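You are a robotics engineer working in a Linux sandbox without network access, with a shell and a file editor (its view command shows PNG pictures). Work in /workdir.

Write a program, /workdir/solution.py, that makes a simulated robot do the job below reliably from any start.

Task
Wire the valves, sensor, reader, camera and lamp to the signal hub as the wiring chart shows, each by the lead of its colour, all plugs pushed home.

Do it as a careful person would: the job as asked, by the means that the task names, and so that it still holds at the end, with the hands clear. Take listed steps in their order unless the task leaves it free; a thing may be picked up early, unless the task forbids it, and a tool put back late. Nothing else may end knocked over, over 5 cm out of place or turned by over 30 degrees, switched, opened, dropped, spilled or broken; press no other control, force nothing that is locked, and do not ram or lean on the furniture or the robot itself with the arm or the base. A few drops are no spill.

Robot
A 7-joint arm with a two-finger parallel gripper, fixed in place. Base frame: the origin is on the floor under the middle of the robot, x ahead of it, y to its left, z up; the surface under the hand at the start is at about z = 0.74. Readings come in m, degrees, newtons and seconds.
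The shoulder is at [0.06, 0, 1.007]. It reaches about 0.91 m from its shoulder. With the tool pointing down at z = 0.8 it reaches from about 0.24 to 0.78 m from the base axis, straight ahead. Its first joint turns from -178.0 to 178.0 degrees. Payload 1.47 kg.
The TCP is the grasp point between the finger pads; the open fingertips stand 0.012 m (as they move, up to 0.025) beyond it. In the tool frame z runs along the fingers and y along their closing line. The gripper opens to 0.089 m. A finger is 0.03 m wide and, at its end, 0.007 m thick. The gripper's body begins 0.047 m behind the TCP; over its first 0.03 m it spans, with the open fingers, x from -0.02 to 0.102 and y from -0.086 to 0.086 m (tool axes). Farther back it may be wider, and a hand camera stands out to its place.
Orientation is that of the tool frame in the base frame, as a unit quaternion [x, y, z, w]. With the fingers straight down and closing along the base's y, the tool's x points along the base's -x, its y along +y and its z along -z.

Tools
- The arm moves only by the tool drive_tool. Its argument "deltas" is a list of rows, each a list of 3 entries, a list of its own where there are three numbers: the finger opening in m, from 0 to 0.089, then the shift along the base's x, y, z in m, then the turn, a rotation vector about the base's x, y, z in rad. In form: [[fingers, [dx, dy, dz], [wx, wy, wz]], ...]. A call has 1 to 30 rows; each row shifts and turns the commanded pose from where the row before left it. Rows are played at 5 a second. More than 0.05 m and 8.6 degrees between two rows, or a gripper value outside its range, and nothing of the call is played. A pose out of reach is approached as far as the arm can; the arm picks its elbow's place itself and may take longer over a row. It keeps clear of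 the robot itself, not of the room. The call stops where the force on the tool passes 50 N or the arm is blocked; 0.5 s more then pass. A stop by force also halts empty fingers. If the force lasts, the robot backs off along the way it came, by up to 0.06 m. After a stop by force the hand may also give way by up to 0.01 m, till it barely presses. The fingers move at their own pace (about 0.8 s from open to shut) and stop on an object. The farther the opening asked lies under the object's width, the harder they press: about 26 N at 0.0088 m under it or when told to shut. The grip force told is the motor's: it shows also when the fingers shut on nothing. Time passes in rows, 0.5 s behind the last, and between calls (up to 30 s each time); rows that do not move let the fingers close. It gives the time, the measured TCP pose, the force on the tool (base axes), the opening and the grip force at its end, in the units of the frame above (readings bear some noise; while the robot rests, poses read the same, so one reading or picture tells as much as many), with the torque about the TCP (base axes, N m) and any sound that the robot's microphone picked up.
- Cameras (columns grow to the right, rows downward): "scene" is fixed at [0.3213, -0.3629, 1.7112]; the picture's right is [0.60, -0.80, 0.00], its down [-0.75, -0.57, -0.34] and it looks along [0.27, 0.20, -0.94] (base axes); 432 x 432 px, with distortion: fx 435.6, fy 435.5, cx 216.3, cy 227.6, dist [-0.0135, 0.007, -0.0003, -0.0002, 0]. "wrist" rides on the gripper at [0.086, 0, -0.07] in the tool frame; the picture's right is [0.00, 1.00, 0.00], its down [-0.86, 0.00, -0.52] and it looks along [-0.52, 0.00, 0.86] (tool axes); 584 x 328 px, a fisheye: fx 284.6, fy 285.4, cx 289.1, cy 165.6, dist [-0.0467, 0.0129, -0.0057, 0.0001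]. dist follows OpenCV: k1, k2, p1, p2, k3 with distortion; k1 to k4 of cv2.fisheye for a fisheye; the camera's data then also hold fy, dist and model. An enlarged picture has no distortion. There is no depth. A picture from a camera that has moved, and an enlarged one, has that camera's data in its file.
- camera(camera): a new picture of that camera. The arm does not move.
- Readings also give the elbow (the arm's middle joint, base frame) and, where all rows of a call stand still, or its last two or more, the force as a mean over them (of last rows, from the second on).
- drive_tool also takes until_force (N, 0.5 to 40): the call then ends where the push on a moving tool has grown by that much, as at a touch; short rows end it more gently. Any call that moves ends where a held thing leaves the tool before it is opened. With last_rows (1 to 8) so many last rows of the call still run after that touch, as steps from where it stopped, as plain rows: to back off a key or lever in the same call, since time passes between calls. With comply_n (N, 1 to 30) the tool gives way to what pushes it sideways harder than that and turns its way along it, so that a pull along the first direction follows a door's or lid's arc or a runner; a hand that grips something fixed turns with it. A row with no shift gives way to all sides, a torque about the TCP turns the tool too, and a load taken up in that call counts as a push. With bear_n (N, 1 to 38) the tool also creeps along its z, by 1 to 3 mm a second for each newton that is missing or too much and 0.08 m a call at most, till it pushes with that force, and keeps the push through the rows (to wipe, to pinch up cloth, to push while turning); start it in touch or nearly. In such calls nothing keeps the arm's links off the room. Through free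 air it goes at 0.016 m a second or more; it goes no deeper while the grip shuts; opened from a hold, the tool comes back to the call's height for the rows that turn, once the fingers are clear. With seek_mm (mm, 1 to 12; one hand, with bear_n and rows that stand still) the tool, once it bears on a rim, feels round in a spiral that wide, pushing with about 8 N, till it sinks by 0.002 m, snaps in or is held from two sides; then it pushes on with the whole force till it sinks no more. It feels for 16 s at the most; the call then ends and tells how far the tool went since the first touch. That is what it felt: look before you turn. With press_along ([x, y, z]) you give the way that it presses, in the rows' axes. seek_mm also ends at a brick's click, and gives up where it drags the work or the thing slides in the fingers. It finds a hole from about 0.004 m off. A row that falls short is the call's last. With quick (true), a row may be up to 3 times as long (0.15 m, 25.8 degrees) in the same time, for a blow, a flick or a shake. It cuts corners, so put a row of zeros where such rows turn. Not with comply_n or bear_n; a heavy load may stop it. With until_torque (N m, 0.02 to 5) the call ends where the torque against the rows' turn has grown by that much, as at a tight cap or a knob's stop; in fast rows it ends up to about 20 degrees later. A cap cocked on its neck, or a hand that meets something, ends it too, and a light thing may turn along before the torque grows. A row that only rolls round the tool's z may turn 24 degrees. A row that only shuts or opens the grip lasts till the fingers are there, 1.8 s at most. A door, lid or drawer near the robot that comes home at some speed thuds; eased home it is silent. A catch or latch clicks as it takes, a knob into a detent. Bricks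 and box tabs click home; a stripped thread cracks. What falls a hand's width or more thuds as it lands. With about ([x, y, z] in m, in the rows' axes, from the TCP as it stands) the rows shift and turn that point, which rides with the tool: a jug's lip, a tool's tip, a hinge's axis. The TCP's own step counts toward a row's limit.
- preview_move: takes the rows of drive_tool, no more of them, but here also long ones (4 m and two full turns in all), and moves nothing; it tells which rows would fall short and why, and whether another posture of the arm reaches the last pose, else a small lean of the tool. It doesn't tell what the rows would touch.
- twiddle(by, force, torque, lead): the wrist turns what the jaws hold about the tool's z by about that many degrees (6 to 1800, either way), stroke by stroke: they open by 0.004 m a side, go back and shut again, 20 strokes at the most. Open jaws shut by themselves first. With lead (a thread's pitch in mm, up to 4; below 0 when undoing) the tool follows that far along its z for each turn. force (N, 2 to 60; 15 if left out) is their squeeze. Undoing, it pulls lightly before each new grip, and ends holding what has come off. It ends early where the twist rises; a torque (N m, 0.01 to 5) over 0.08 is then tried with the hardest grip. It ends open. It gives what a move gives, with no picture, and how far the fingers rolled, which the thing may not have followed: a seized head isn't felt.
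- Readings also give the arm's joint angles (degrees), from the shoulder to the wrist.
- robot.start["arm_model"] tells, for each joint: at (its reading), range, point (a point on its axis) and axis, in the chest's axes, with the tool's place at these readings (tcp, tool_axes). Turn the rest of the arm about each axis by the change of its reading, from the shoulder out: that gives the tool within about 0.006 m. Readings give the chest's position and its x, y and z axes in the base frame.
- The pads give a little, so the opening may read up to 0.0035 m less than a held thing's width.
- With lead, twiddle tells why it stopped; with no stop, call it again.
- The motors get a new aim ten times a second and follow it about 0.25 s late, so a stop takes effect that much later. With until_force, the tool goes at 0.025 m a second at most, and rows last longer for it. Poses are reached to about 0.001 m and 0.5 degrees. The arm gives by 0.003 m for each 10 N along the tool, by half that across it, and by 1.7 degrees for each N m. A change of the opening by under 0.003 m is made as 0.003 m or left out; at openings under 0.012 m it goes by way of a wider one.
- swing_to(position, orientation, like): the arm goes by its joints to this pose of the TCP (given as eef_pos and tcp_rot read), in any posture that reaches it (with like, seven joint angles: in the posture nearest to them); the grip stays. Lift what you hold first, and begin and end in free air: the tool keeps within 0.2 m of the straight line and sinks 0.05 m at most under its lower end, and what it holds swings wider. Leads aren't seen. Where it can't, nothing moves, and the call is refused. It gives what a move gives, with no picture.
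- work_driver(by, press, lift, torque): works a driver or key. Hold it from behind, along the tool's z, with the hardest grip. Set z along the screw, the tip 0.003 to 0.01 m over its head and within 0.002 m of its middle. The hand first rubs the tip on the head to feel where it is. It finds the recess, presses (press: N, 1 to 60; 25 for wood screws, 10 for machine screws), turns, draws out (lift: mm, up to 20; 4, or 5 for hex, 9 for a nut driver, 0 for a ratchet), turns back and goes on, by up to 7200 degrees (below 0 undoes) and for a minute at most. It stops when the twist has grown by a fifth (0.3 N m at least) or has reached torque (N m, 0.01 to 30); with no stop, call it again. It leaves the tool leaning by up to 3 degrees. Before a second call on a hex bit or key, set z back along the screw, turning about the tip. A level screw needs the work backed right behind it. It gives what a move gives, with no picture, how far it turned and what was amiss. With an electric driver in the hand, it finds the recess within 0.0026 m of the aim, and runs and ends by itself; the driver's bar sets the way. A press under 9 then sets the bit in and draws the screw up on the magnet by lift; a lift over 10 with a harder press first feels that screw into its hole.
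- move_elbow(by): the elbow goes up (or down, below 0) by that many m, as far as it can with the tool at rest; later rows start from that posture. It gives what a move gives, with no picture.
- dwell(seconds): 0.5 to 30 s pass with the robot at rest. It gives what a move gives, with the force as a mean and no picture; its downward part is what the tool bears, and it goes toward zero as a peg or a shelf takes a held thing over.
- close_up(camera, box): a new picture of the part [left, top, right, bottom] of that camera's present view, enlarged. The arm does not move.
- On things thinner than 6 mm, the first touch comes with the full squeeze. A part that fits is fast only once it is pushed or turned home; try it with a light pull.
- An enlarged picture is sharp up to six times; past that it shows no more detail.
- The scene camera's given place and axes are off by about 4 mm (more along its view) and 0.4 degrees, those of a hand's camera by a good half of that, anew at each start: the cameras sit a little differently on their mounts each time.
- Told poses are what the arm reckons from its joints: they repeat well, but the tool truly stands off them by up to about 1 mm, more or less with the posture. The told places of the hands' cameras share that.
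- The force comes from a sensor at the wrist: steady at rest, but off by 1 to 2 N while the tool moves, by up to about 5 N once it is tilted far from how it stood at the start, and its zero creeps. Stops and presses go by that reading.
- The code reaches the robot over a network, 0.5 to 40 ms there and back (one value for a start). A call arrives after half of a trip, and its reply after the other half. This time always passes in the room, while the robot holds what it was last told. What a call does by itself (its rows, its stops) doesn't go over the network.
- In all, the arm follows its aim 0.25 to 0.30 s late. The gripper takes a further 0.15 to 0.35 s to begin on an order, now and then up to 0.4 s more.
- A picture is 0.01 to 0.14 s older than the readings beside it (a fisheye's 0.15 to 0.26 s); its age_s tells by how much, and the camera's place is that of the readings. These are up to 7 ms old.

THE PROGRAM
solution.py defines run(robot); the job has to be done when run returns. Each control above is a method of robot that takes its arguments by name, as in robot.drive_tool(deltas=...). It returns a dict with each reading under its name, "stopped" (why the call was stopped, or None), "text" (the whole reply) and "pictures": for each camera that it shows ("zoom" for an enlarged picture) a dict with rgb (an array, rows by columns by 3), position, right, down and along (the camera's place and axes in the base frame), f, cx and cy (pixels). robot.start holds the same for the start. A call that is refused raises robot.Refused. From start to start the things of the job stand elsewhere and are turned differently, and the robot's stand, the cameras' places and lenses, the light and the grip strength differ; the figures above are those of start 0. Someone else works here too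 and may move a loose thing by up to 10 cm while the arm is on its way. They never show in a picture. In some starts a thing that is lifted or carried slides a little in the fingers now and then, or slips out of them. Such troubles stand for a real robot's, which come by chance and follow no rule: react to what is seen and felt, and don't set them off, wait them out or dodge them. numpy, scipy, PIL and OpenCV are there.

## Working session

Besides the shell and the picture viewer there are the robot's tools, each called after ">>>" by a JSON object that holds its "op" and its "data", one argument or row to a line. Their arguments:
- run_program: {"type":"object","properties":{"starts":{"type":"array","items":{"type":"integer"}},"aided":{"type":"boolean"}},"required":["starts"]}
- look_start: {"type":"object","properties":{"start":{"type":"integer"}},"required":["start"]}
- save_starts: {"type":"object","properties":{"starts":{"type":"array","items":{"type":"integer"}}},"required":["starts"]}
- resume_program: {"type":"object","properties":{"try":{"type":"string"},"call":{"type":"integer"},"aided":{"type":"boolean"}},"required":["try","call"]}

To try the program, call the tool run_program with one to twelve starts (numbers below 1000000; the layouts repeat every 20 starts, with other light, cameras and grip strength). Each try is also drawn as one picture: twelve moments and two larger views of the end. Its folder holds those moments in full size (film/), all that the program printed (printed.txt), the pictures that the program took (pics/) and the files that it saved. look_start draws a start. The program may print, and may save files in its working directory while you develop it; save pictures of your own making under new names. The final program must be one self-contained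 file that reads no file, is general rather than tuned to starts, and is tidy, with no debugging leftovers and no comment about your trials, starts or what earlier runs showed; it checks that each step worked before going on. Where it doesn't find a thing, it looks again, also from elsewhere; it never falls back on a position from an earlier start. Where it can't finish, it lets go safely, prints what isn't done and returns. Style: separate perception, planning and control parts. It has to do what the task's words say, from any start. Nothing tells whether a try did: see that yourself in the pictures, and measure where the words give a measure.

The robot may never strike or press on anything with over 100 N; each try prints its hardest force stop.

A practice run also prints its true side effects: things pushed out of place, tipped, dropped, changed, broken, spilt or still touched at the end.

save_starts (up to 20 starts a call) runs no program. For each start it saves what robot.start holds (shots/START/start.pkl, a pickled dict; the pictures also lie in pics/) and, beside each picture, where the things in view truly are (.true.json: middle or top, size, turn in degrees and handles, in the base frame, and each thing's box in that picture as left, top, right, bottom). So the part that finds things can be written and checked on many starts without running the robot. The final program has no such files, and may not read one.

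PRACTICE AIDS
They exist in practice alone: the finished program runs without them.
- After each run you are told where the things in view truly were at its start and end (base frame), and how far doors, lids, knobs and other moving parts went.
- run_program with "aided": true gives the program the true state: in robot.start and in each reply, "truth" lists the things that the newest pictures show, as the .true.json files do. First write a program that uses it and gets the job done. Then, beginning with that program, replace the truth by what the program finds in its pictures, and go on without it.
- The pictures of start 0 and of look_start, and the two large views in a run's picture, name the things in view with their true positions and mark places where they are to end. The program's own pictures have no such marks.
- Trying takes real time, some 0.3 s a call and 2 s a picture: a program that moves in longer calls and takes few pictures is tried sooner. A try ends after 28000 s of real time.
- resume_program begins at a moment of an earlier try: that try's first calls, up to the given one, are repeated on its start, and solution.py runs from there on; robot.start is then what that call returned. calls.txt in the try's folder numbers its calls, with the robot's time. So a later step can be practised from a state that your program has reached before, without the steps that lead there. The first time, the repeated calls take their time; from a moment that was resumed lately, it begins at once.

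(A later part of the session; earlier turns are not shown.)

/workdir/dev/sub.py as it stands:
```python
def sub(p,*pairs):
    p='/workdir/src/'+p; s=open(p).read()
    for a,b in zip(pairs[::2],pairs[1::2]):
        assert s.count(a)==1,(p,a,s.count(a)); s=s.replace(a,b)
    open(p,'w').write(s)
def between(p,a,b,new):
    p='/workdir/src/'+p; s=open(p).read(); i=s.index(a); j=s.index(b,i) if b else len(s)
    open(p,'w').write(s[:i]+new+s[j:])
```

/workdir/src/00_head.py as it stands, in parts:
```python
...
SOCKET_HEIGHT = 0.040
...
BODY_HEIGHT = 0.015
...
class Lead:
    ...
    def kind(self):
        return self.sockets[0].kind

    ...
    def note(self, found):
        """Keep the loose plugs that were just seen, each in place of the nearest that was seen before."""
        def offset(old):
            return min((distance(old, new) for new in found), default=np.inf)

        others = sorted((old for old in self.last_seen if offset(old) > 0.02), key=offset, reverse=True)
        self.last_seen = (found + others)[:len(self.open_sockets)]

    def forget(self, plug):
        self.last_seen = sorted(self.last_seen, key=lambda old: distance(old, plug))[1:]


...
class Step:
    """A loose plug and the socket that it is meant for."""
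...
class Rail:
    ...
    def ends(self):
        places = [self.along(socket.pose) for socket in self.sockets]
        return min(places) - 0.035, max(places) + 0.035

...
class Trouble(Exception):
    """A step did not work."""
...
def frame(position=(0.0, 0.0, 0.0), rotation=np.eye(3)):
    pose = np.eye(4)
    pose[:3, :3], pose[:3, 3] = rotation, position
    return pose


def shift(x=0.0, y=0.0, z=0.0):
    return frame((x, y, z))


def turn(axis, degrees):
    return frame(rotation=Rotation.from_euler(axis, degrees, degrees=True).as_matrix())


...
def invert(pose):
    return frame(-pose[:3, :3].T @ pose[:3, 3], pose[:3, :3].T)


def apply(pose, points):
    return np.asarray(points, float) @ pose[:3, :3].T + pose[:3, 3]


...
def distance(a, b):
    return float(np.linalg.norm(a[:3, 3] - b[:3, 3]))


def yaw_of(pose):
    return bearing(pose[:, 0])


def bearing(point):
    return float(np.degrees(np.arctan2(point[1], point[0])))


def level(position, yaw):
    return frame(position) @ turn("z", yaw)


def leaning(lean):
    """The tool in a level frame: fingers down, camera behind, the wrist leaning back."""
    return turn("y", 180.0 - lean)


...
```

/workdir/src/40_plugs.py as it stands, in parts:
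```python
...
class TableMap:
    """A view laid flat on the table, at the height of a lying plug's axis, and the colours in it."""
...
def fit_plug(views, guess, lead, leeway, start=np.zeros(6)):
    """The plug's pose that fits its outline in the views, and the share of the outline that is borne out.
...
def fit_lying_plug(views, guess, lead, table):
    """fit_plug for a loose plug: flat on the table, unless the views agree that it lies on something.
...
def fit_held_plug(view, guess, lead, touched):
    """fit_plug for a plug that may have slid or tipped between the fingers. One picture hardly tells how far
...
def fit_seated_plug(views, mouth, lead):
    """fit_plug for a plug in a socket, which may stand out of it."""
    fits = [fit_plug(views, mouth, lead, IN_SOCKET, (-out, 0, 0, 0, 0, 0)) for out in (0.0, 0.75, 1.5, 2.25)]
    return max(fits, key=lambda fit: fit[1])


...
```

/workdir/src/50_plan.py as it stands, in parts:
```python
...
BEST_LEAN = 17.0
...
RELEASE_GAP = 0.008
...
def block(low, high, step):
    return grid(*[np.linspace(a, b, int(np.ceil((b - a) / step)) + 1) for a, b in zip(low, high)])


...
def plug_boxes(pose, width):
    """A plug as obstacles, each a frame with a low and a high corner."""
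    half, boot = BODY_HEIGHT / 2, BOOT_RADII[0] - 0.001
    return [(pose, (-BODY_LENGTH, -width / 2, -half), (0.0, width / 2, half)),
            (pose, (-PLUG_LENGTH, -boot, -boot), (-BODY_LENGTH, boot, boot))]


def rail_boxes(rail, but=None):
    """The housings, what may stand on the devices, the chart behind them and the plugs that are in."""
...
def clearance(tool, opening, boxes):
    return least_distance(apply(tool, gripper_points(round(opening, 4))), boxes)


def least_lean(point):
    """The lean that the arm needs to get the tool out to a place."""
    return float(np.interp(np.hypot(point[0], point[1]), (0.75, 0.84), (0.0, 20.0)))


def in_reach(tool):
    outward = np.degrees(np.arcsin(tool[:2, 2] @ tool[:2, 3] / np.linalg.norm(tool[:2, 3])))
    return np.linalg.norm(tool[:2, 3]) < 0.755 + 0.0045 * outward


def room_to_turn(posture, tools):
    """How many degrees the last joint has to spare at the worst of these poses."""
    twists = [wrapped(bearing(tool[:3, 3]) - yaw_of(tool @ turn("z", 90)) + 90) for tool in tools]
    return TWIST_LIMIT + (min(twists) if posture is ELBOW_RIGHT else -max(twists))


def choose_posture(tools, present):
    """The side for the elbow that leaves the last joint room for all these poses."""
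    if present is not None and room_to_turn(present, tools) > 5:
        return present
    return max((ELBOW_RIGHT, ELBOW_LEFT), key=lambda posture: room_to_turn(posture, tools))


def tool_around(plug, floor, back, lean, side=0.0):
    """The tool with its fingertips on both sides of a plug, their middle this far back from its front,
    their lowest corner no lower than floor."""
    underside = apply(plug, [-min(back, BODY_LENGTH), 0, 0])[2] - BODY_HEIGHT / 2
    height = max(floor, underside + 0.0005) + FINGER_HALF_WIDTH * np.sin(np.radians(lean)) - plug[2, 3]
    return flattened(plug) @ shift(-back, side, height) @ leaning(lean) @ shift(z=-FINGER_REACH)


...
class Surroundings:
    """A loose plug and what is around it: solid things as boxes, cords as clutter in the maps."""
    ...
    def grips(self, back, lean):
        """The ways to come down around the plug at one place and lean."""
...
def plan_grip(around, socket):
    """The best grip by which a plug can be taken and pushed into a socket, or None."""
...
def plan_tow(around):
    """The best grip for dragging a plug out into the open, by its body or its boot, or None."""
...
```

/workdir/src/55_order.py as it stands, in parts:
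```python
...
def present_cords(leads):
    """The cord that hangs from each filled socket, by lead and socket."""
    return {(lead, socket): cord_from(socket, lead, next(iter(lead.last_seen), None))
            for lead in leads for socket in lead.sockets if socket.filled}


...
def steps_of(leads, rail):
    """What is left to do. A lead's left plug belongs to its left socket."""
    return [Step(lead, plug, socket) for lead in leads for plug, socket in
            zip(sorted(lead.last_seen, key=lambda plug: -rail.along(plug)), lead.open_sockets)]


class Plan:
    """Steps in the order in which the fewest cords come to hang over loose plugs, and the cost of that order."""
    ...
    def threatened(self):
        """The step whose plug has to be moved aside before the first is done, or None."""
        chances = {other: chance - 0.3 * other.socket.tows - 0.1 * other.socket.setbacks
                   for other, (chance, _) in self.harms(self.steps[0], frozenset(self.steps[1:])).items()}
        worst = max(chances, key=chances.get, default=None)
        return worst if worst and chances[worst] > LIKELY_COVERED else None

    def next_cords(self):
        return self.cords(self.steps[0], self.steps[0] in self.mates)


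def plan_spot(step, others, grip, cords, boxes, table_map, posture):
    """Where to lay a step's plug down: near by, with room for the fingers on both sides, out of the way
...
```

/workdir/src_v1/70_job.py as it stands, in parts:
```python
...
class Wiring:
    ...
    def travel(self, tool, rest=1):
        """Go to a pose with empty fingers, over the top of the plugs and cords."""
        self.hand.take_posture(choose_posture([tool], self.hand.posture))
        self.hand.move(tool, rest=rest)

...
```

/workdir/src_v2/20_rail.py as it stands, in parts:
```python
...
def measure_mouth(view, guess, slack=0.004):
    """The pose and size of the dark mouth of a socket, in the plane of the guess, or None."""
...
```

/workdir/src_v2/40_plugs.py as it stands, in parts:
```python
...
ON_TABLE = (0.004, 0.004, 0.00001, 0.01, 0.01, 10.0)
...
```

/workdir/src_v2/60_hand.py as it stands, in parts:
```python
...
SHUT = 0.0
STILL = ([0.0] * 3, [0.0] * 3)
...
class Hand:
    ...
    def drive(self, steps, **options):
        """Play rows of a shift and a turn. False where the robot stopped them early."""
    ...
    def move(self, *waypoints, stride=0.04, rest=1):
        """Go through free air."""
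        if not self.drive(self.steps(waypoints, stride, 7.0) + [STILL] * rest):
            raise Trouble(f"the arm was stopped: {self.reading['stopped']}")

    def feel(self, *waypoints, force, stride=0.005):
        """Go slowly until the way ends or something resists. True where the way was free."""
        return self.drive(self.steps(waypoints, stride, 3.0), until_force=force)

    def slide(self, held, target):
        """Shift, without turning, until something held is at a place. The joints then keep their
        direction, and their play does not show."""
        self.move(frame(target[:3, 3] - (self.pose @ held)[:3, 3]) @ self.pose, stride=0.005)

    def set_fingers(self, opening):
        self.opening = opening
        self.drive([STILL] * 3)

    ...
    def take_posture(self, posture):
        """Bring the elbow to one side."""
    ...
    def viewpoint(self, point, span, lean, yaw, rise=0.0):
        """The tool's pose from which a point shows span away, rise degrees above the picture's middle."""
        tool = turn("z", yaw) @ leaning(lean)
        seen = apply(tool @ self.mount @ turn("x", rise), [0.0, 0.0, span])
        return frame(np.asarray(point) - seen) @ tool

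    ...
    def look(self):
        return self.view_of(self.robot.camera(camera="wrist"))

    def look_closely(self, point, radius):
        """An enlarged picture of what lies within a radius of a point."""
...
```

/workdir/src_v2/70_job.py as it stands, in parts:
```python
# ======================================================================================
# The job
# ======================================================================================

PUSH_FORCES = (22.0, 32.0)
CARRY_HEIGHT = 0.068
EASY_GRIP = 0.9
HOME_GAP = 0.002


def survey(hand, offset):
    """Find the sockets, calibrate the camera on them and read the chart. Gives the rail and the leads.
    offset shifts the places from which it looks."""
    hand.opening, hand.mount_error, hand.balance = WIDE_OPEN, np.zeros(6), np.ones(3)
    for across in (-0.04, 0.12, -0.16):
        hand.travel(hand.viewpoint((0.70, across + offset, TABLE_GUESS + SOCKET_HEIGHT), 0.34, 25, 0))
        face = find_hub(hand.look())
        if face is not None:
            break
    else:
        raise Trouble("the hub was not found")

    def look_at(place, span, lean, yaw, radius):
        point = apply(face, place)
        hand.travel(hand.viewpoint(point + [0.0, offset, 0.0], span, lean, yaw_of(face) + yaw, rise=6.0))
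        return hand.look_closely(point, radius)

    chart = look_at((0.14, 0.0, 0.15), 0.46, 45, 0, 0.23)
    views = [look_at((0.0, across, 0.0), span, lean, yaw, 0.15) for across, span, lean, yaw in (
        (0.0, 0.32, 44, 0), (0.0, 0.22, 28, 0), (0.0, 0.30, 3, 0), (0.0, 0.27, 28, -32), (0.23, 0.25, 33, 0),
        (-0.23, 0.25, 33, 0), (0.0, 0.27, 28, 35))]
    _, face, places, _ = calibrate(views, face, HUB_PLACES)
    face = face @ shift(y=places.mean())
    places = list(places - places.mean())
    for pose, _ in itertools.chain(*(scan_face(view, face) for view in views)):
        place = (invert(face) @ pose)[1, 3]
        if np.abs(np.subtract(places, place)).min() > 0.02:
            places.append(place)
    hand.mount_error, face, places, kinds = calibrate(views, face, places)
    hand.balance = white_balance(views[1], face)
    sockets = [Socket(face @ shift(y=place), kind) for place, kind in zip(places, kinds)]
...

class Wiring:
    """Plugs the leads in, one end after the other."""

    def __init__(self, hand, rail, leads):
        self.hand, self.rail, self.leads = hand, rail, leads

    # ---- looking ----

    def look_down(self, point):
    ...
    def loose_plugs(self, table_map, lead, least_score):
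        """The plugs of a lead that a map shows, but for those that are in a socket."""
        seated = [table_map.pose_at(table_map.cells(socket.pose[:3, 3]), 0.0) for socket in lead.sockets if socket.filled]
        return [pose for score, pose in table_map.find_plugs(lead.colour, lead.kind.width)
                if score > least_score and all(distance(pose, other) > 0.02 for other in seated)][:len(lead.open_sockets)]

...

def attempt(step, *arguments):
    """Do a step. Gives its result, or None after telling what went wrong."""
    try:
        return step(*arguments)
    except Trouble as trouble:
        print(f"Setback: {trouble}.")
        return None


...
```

View /workdir/dev/a.png

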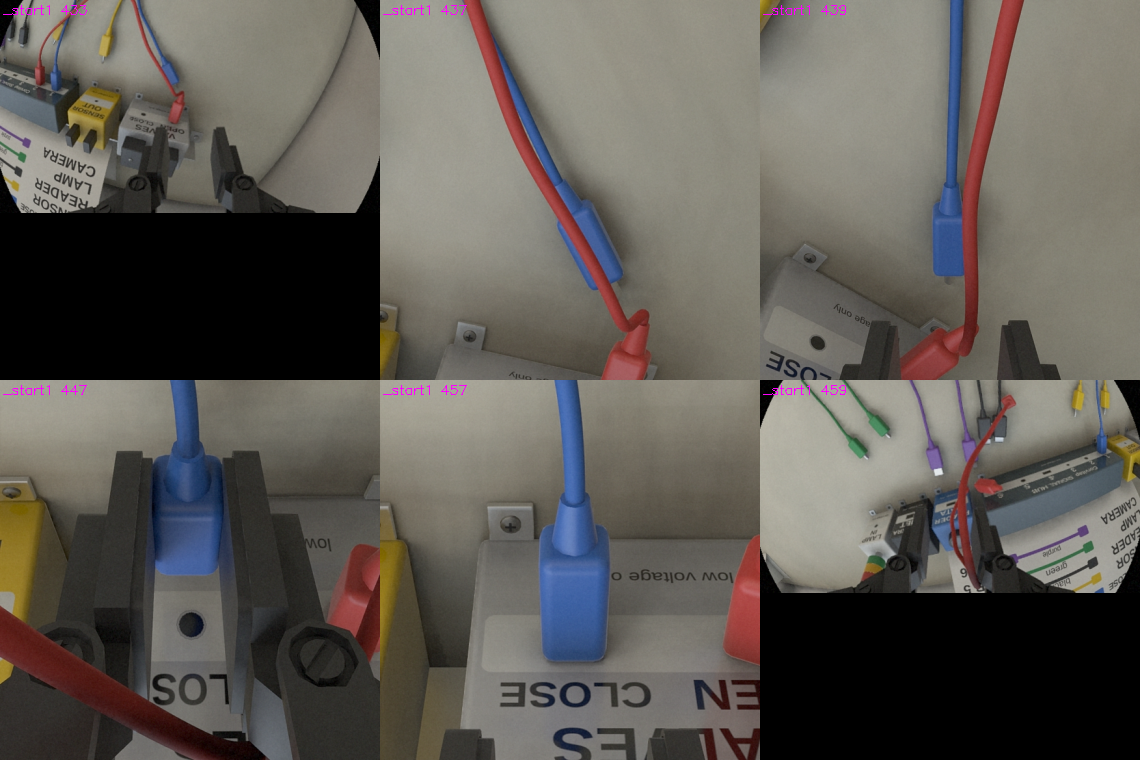

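```bash
cd /workdir; python - <<'E'
import sys; sys.path.insert(0,'dev')
from sub import *
old=open('src/70_job.py').read()
survey=old[old.index('def survey'):old.index('class Wiring')]
open('src/62_look.py','w').write('''# ======================================================================================
# Control: looking
# ======================================================================================

SCAN_PLACES = ((-0.11, -0.24), (-0.11, 0.0), (-0.11, 0.22), (-0.06, 0.11), (-0.06, -0.12), (-0.2, -0.36),
               (-0.24, -0.14), (-0.24, 0.14), (-0.2, 0.36), (-0.05, 0.34), (-0.05, -0.36))
CLEAR_PLUG = 0.72
FAINT_PLUG = 0.55


'''+survey+'''class Lookout:
    """Takes the camera to what has to be seen, and keeps track of the loose plugs."""

    def __init__(self, hand, rail, leads):
        self.hand, self.rail, self.leads = hand, rail, leads

    def look_down(self, point, least_score=CLEAR_PLUG):
        """Map the table around a point, from as steeply above as the arm can, and note the plugs on it."""
        point = (min(point[0], self.rail.pose[0, 3] - 0.05), point[1], self.rail.table)
        self.hand.opening = 0.03
        self.hand.travel(self.hand.viewpoint(point, 0.27, least_lean(point), bearing(point), rise=12.0))
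        table_map = TableMap(self.hand.look(), self.rail)
        for lead in self.leads:
            lead.note(table_map.loose_plugs(lead, least_score if lead.missing else CLEAR_PLUG))
        return table_map

    def scan_table(self):
        """Look over the table from one place after another until no loose plug is missing."""
        for number, place in enumerate(SCAN_PLACES):
            if any(lead.missing for lead in self.leads):
                self.look_down(apply(self.rail.pose, (*place, 0.0)), CLEAR_PLUG if number < 3 else FAINT_PLUG)

    def views_of(self, step):
        """Enlarged pictures of a lying plug from above, from aside and from behind. Setbacks vary the places."""
        hand, tries = self.hand, step.socket.setbacks
        middle = apply(step.plug, (-0.03, 0.0, 0.0))
        lean = max(least_lean(middle), 12.0)
        behind = frame((0.0, 0.0, 0.075)) @ tool_around(step.plug, self.rail.table, 0.02, lean)
        if not in_reach(behind) or clearance(behind, hand.opening, rail_boxes(self.rail)) < 0.005:
            behind = hand.viewpoint(middle, 0.2, lean, bearing(middle), rise=6.0)
        posture = choose_posture([behind, step.socket.pose @ leaning(lean)], hand.posture)
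        hand.take_posture(posture if room_to_turn(posture, [behind]) > 0 else choose_posture([behind], hand.posture))
        aside = np.array([0.0, np.copysign(0.1, middle[1]) * (-1) ** tries, 0.0])
        views = []
        for tool in (hand.viewpoint(middle - aside, 0.22, lean, bearing(middle - aside), rise=12.0),
                     hand.viewpoint(middle + 0.15 * (tries % 3) * aside, 0.25, least_lean(middle), bearing(middle), rise=14.0),
                     behind):
            hand.travel(tool)
            views.append(hand.look_closely(middle, 0.065))
        return [views[1], views[0], views[2]]

    def inspect(self, step):
        """Measure a step's plug, and give its surroundings."""
        rail, lead, views = self.rail, step.lead, self.views_of(step)
        maps = [TableMap(view, rail) for view in views]
        nearby = [pose for pose in maps[0].loose_plugs(lead, 0.45) if lead.nearest(pose) is step.plug]
        guess = max([*nearby[:1], step.plug], key=lambda pose: fit_plug(views[:1], pose, lead, ON_TABLE)[1])
        plug, share = fit_lying_plug(views, guess, lead, rail.table)
        if share < 0.4:
            raise Trouble(f"the {lead.colour} plug is not where it seemed to be")
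        lead.forget(step.plug)
        boxes = rail_boxes(rail)
        for other in self.leads:
            other.note([pose for pose in maps[0].loose_plugs(other, CLEAR_PLUG) if distance(pose, plug) > 0.012])
            for pose in other.last_seen:
                if distance(pose, plug) < 0.06:
                    pose = fit_plug(views[:1], pose, other, ON_TABLE)[0]
                boxes += plug_boxes(pose, other.kind.width)
        lead.note([plug])
        step.plug = plug
        return Surroundings(step, rail, boxes, maps)

    def plug_at(self, lead, socket):
        """The pose of the lead's plug in a socket, or None where none shows there."""
        hand, middle, views = self.hand, apply(socket.pose, (-0.02, 0.0, 0.0)), []
        for tool in (frame((-0.01, 0.0, 0.065)) @ tool_around(socket.pose, 0.0, 0.02, BEST_LEAN),
                     hand.viewpoint(middle, 0.23, least_lean(middle), self.rail.yaw, rise=14.0)):
            hand.travel(tool)
            views.append(hand.look_closely(middle, 0.04))
        plug, share = fit_seated_plug(views, socket.pose, lead)
        return plug if share > 0.45 else None


''')
open('src/65_handle.py','w').write('''# ======================================================================================
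# Control: handling a plug
# ======================================================================================

PUSH_FORCES = (22.0, 32.0)
SEARCHES = (0.0, 0.003, 0.006)
TOW_HEIGHT = 0.03
CARRY_HEIGHT = 0.068


class Handling:
    """One plug from the grip to the letting go, which ends the with-block. held is its pose in the tool's frame."""

    def __init__(self, hand, rail, lead):
        self.hand, self.rail, self.lead = hand, rail, lead
        self.held = None

    def __enter__(self):
        return self

    def __exit__(self, *_):
        hand = self.hand
        if hand.opening == SHUT:
            hand.set_fingers(hand.width + RELEASE_GAP)
        hand.move(hand.pose @ shift(z=-0.065), stride=0.02)

    @property
    def plug(self):
        return self.hand.pose @ self.held

    @property
    def place(self):
        """The plug's pose in the rail's frame."""
        return invert(self.rail.pose) @ self.plug

    def take(self, plug, grip):
        """Come down around a plug and shut the fingers on it."""
        hand, lead = self.hand, self.lead
        hand.opening = grip.opening
        hand.move(grip.tool @ shift(z=-0.07), grip.tool @ shift(z=-0.055), stride=0.02, rest=0)
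        hand.feel(grip.tool @ shift(z=-0.022), force=4.0)
        if not hand.feel(frame(grip.tool[:3, 3], hand.pose[:3, :3]), force=3.0, stride=0.003):
            if (invert(grip.tool) @ hand.pose)[2, 3] < -0.005:
                raise Trouble(f"a finger came down on something beside the {lead.colour} plug")
            hand.move(hand.pose @ shift(z=-0.0012))
        hand.set_fingers(SHUT)
        if abs(hand.width - grip.thickness) > (0.0015 if grip.thickness == lead.kind.width else 0.004):
            raise Trouble(f"the fingers did not shut on the {lead.colour} plug alone")
        held = invert(hand.pose) @ plug
        self.held = shift(held[0, 3], 0.0, held[2, 3]) @ turn("y", np.degrees(np.arctan2(-held[2, 0], held[0, 0])))

    def tool_for(self, place):
        return self.rail.pose @ place @ invert(self.held)

    def lead_along(self, *places, force=6.0):
        """Take the plug through poses in the rail's frame, stopping if it is lost or its cord holds it back."""
        if not self.hand.feel(*map(self.tool_for, places), force=force, stride=0.02):
            raise Trouble(f"the {self.lead.colour} plug was lost or held back on its way")

    def lay(self, spot, height):
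        """Carry the plug at a height over the table to a spot and lower it there, or where the way ends."""
        here, there, up = self.place, invert(self.rail.pose) @ spot, height - SOCKET_HEIGHT
        try:
            self.lead_along(level((min(here[0, 3], -0.03), here[1, 3], up), yaw_of(here)),
                            level((*there[:2, 3], up), yaw_of(there)))
        finally:
            if self.hand.width > 0.004:
                self.hand.feel(frame((0.0, 0.0, spot[2, 3] - self.plug[2, 3])) @ self.hand.pose, force=3.0)
            self.lead.note([level((*self.plug[:2, 3], self.rail.table + BODY_HEIGHT / 2), yaw_of(self.plug))])

    def draw_back(self):
        """Pull a plug that is held by its boot out from between its neighbours."""
        self.lead_along(self.place @ shift(z=0.006), self.place @ shift(-0.04, 0.0, 0.008))

    def carry(self, socket):
        """Bring the plug over the other plugs to its socket."""
        here, up = self.place, CARRY_HEIGHT - SOCKET_HEIGHT
        before, along = -self.lead.kind.tip - 0.021, self.rail.along(socket.pose)
        back = min(here[0, 3], before - 0.01)
        self.lead_along(level((back, here[1, 3], up), yaw_of(here)), shift(back, along, up), shift(before, along, up))

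    def touch_housing(self, socket):
        """Learn how far the plug stands out of the fingers by touching the housing under a socket with its tip."""
        tip, along = self.lead.kind.tip, self.rail.along(socket.pose)
        self.lead_along(shift(-tip - 0.021, along, -0.012))
        if self.hand.feel(self.tool_for(shift(0.012 - tip, along, -0.012)), force=3.0, stride=0.0015):
            raise Trouble(f"the {self.lead.colour} plug has slid too far into the fingers")
        self.held = self.held @ shift(-tip - self.place[0, 3])
        self.hand.move(self.plug @ shift(-0.01) @ invert(self.held), stride=0.005, rest=0)

    def aim(self, socket, touched):
        """From just before and below a socket, measure the plug in the fingers and the mouth in one picture.
        Gives the mouth's pose."""
        hand, lead = self.hand, self.lead
        self.lead_along(shift(-lead.kind.tip - 0.021, self.rail.along(socket.pose), -0.009))
        hand.drive([STILL])
        view = hand.look_closely(apply(self.plug, (-0.008, 0.0, 0.004)), 0.038)
        plug, share = fit_held_plug(view, self.plug, lead, touched)
        room = clearance(socket.pose @ invert(plug) @ hand.pose, hand.width, rail_boxes(self.rail, but=socket))
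        if share < 0.25 or room < 0.0 or abs(hand.width - lead.kind.width) > 0.002:
            raise Trouble(f"the {lead.colour} plug does not sit well in the fingers")
        self.held = invert(hand.pose) @ plug
        mouth = measure_mouth(view, socket.pose, 0.004)
        return socket.pose if mouth is None else mouth[0]

    def push_home(self, mouth, search):
        """Push the plug into a mouth, feeling round for it by search. True where it went all the way."""
        hand, tip, inward = self.hand, self.lead.kind.tip, mouth[:3, 0]
        hand.move(mouth @ shift(-tip - 0.013) @ invert(self.held), stride=0.01)
        for gap in (0.008, 0.003):
            hand.slide(self.held @ shift(tip), mouth @ shift(-gap))
        free = hand.force
        for force in PUSH_FORCES:
            feeling = {"seek_mm": round(1000 * search)} if search and force == PUSH_FORCES[0] else {}
            hand.drive([STILL] * (2 if feeling else 12), bear_n=force, press_along=list(inward), **feeling)
            snapped, gap = hand.heard("snap"), -(invert(mouth) @ self.plug)[0, 3]
            if snapped or gap > tip - 0.003:
                break
        self.ease_off(free, inward)
        return snapped

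    def ease_off(self, free, inward):
        """Give way until the arm presses only lightly, so that it does not spring when it lets go."""
        for _ in range(4):
            load = self.hand.force - free + 1.5 * inward
            if np.linalg.norm(load) < 3.5:
                return
            self.hand.drive([(0.00028 * load, np.zeros(3)), STILL, STILL])

    def withdraw(self):
        """Pull the plug straight back until its tip is clear of the housing."""
        pops = self.hand.pops
        self.lead_along(shift(min(-self.lead.kind.tip - 0.008 - self.place[0, 3], 0.0)) @ self.place, force=25.0)
        self.hand.pops = pops

    def insert(self, socket):
        """Aim the plug and push it until it snaps home."""
        for search in SEARCHES:
            if search:
                self.touch_housing(socket)
            if self.push_home(self.aim(socket, touched=search > 0), search):
                return
            self.withdraw()
        raise Trouble(f"the {self.lead.colour} plug did not go into {socket.name}")


''')
open('src/70_job.py','w').write('''# ======================================================================================
# The job
# ======================================================================================

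ROUNDS = 3
MOVES_PER_ROUND = 45
SETBACKS_PER_ROUND = 4
TOW_COST = 0.9
UNPLUG_COST = 1.45
HOME_GAP = 0.003
CREEP = 0.0012


class Wiring:
    """Plugs the leads in, one end after the other, and sees that they stay in."""

    def __init__(self, hand, rail, leads):
        self.hand, self.rail, self.leads = hand, rail, leads
        self.lookout = Lookout(hand, rail, leads)

    def handling(self, lead, *tools):
        self.hand.take_posture(choose_posture(tools, self.hand.posture))
        return Handling(self.hand, self.rail, lead)

    def plug_in(self, step, grip):
        """Take a loose plug and push it into its socket; where that fails, lay it back."""
        step.socket.grips.append(grip)
        with self.handling(step.lead, grip.tool, step.socket.pose @ invert(step.plug) @ grip.tool) as handling:
            handling.take(step.plug, grip)
            step.lead.forget(step.plug)
            try:
                handling.carry(step.socket)
                handling.insert(step.socket)
            except Trouble:
                if self.hand.width > 0.004:
                    attempt(handling.lay, step.plug, CARRY_HEIGHT)
                raise
        self.confirm(step.lead, step.socket)

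    def tow(self, around, grip, table_map, cords_to_come=()):
        """Move a loose plug to where it is easier to take."""
        step, cords = around.step, list(present_cords(self.leads).values())
        others = [other for other in steps_of(self.leads, self.rail) if other.plug is not step.plug]
        spot = plan_spot(step, others, grip, [*cords, *cords_to_come], around.boxes, table_map,
                         choose_posture([grip.tool], self.hand.posture))
        step.socket.tows += 1
        step.socket.grips.append(grip)
        with self.handling(step.lead, grip.tool) as handling:
            handling.take(step.plug, grip)
            step.lead.forget(step.plug)
            if grip.thickness < step.lead.kind.width:
                handling.draw_back()
            handling.lay(spot, CARRY_HEIGHT if crosses(cords, step.plug, spot) else TOW_HEIGHT)

    def unplug(self, lead, socket, table_map):
        """Pull a plug out again and lay it aside, because its cord hangs over another."""
        others, grip = steps_of(self.leads, self.rail), seated_grip(socket.pose, lead)
        cords = [cord for (owner, _), cord in present_cords(self.leads).items() if owner is not lead]
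        boxes = rail_boxes(self.rail, but=socket) + [box for other in others for box in plug_boxes(other.plug, other.lead.kind.width)]
        spot = plan_spot(Step(lead, socket.pose, socket), others, grip, cords, boxes, table_map,
                         choose_posture([grip.tool], self.hand.posture))
        socket.unplugs += 1
        with self.handling(lead, grip.tool) as handling:
            handling.take(socket.pose, grip)
            handling.withdraw()
            socket.filled = False
            handling.lay(spot, CARRY_HEIGHT)

    def confirm(self, lead, socket):
        """See that a plug which has just snapped in is home, and note how it sits."""
        plug = self.lookout.plug_at(lead, socket)
        if plug is None or socket.gap(plug) > HOME_GAP:
            socket.filled = plug is not None
            socket.home_gap = 0.0
            raise Trouble(f"the {lead.colour} plug does not show home in {socket.name}")
        socket.filled, socket.home_gap = True, socket.gap(plug)

    def check(self, lead, socket):
        """See whether a socket's plug is still home, and put it in anew if it has crept out."""
        plug = self.lookout.plug_at(lead, socket)
        socket.filled = plug is not None
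        if plug is not None and socket.gap(plug) > socket.home_gap + CREEP:
            self.hand.pops += 1
            grip = seated_grip(plug, lead)
            with self.handling(lead, grip.tool) as handling:
                handling.take(plug, grip)
                handling.withdraw()
                socket.filled = False
                try:
                    handling.insert(socket)
                except Trouble:
                    attempt(handling.lay, level((*apply(socket.pose, (-0.06, 0.0, 0.0))[:2], self.rail.table + BODY_HEIGHT / 2),
                                                self.rail.yaw), CARRY_HEIGHT)
                    raise
            self.confirm(lead, socket)

    def audit(self, everything):
        """Check the filled sockets, or all of them. True where all is as it was thought to be."""
        self.hand.pops = 0
        pairs = [(lead, socket) for lead in self.leads for socket in lead.sockets if everything or socket.filled]
        for lead, socket in sorted(pairs, key=lambda pair: self.rail.along(pair[1].pose)):
            attempt(self.check, lead, socket)
        return not self.hand.pops

    def serve(self, step, table_map):
        """Plug a step's plug in, or clear the way for that, whichever promises more."""
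        socket, options = step.socket, []
        blocker = worst_cover(self.leads, step)
        if blocker is not None:
            cost = UNPLUG_COST + 0.5 * blocker[1].unplugs - 0.2 * socket.setbacks
            options.append((cost, self.unplug, (*blocker, table_map)))
        try:
            around = self.lookout.inspect(step)
        except Trouble:
            if blocker is None:
                step.lead.forget(step.plug)
            if blocker is None or not socket.setbacks:
                raise
        else:
            grip = plan_grip(around)
            if grip is not None:
                options.append((grip.cost, self.plug_in, (step, grip)))
            grip = plan_tow(around)
            if grip is not None:
                options.append((grip.cost + TOW_COST + 0.4 * socket.tows, self.tow, (around, grip, table_map)))
        if not options:
            raise Trouble(f"there is no room to take the {step.lead.colour} plug")
        _, action, arguments = min(options, key=lambda option: option[0])
        action(*arguments)

    def make_way(self, step, table_map, cords):
        """Move a plug from under where cords are going to hang."""
        around = self.lookout.inspect(step)
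        grip = plan_tow(around)
        if grip is None or grip.cost > UNPLUG_COST:
            raise Trouble(f"there is no room to move the {step.lead.colour} plug aside")
        self.tow(around, grip, table_map, cords)

    def steps(self, patience):
        return [step for step in steps_of(self.leads, self.rail) if step.socket.setbacks < patience]

    def advance(self, patience):
        """Plan, look where the plan begins and plan again until the two agree; then make one move."""
        table_map = looked_at = None
        for _ in range(3):
            plan = Plan(self.steps(patience), self.hand.pose)
            step = plan.threatened() or plan.steps[0]
            if table_map is not None and distance(step.plug, looked_at) < 0.06:
                break
            looked_at, table_map = step.plug, self.lookout.look_down(step.plug[:3, 3])
        step.plug = step.lead.nearest(step.plug)
        try:
            if step is plan.steps[0]:
                self.serve(step, table_map)
            else:
                self.make_way(step, table_map, plan.next_cords())
        except Trouble:
            step.socket.setbacks += 1
            raise

    def run(self):
        for number in range(1, ROUNDS + 1):
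            patience = number * SETBACKS_PER_ROUND
            for _ in range(MOVES_PER_ROUND):
                if self.hand.pops:
                    self.audit(everything=False)
                if any(lead.missing and all(socket.setbacks < patience for socket in lead.sockets) for lead in self.leads):
                    self.search()
                if not self.steps(patience):
                    break
                attempt(self.advance, patience)
            if self.audit(everything=True) and not any(lead.open_sockets for lead in self.leads):
                return

    def search(self):
        attempt(self.lookout.scan_table)
        for lead in self.leads:
            if lead.missing:
                print(f"Setback: a {lead.colour} plug was not found.")
                for socket in lead.open_sockets:
                    attempt(self.check, lead, socket)
                    socket.setbacks += 2


'''+old[old.index('def attempt'):])
E
```

```text
(no output)
```

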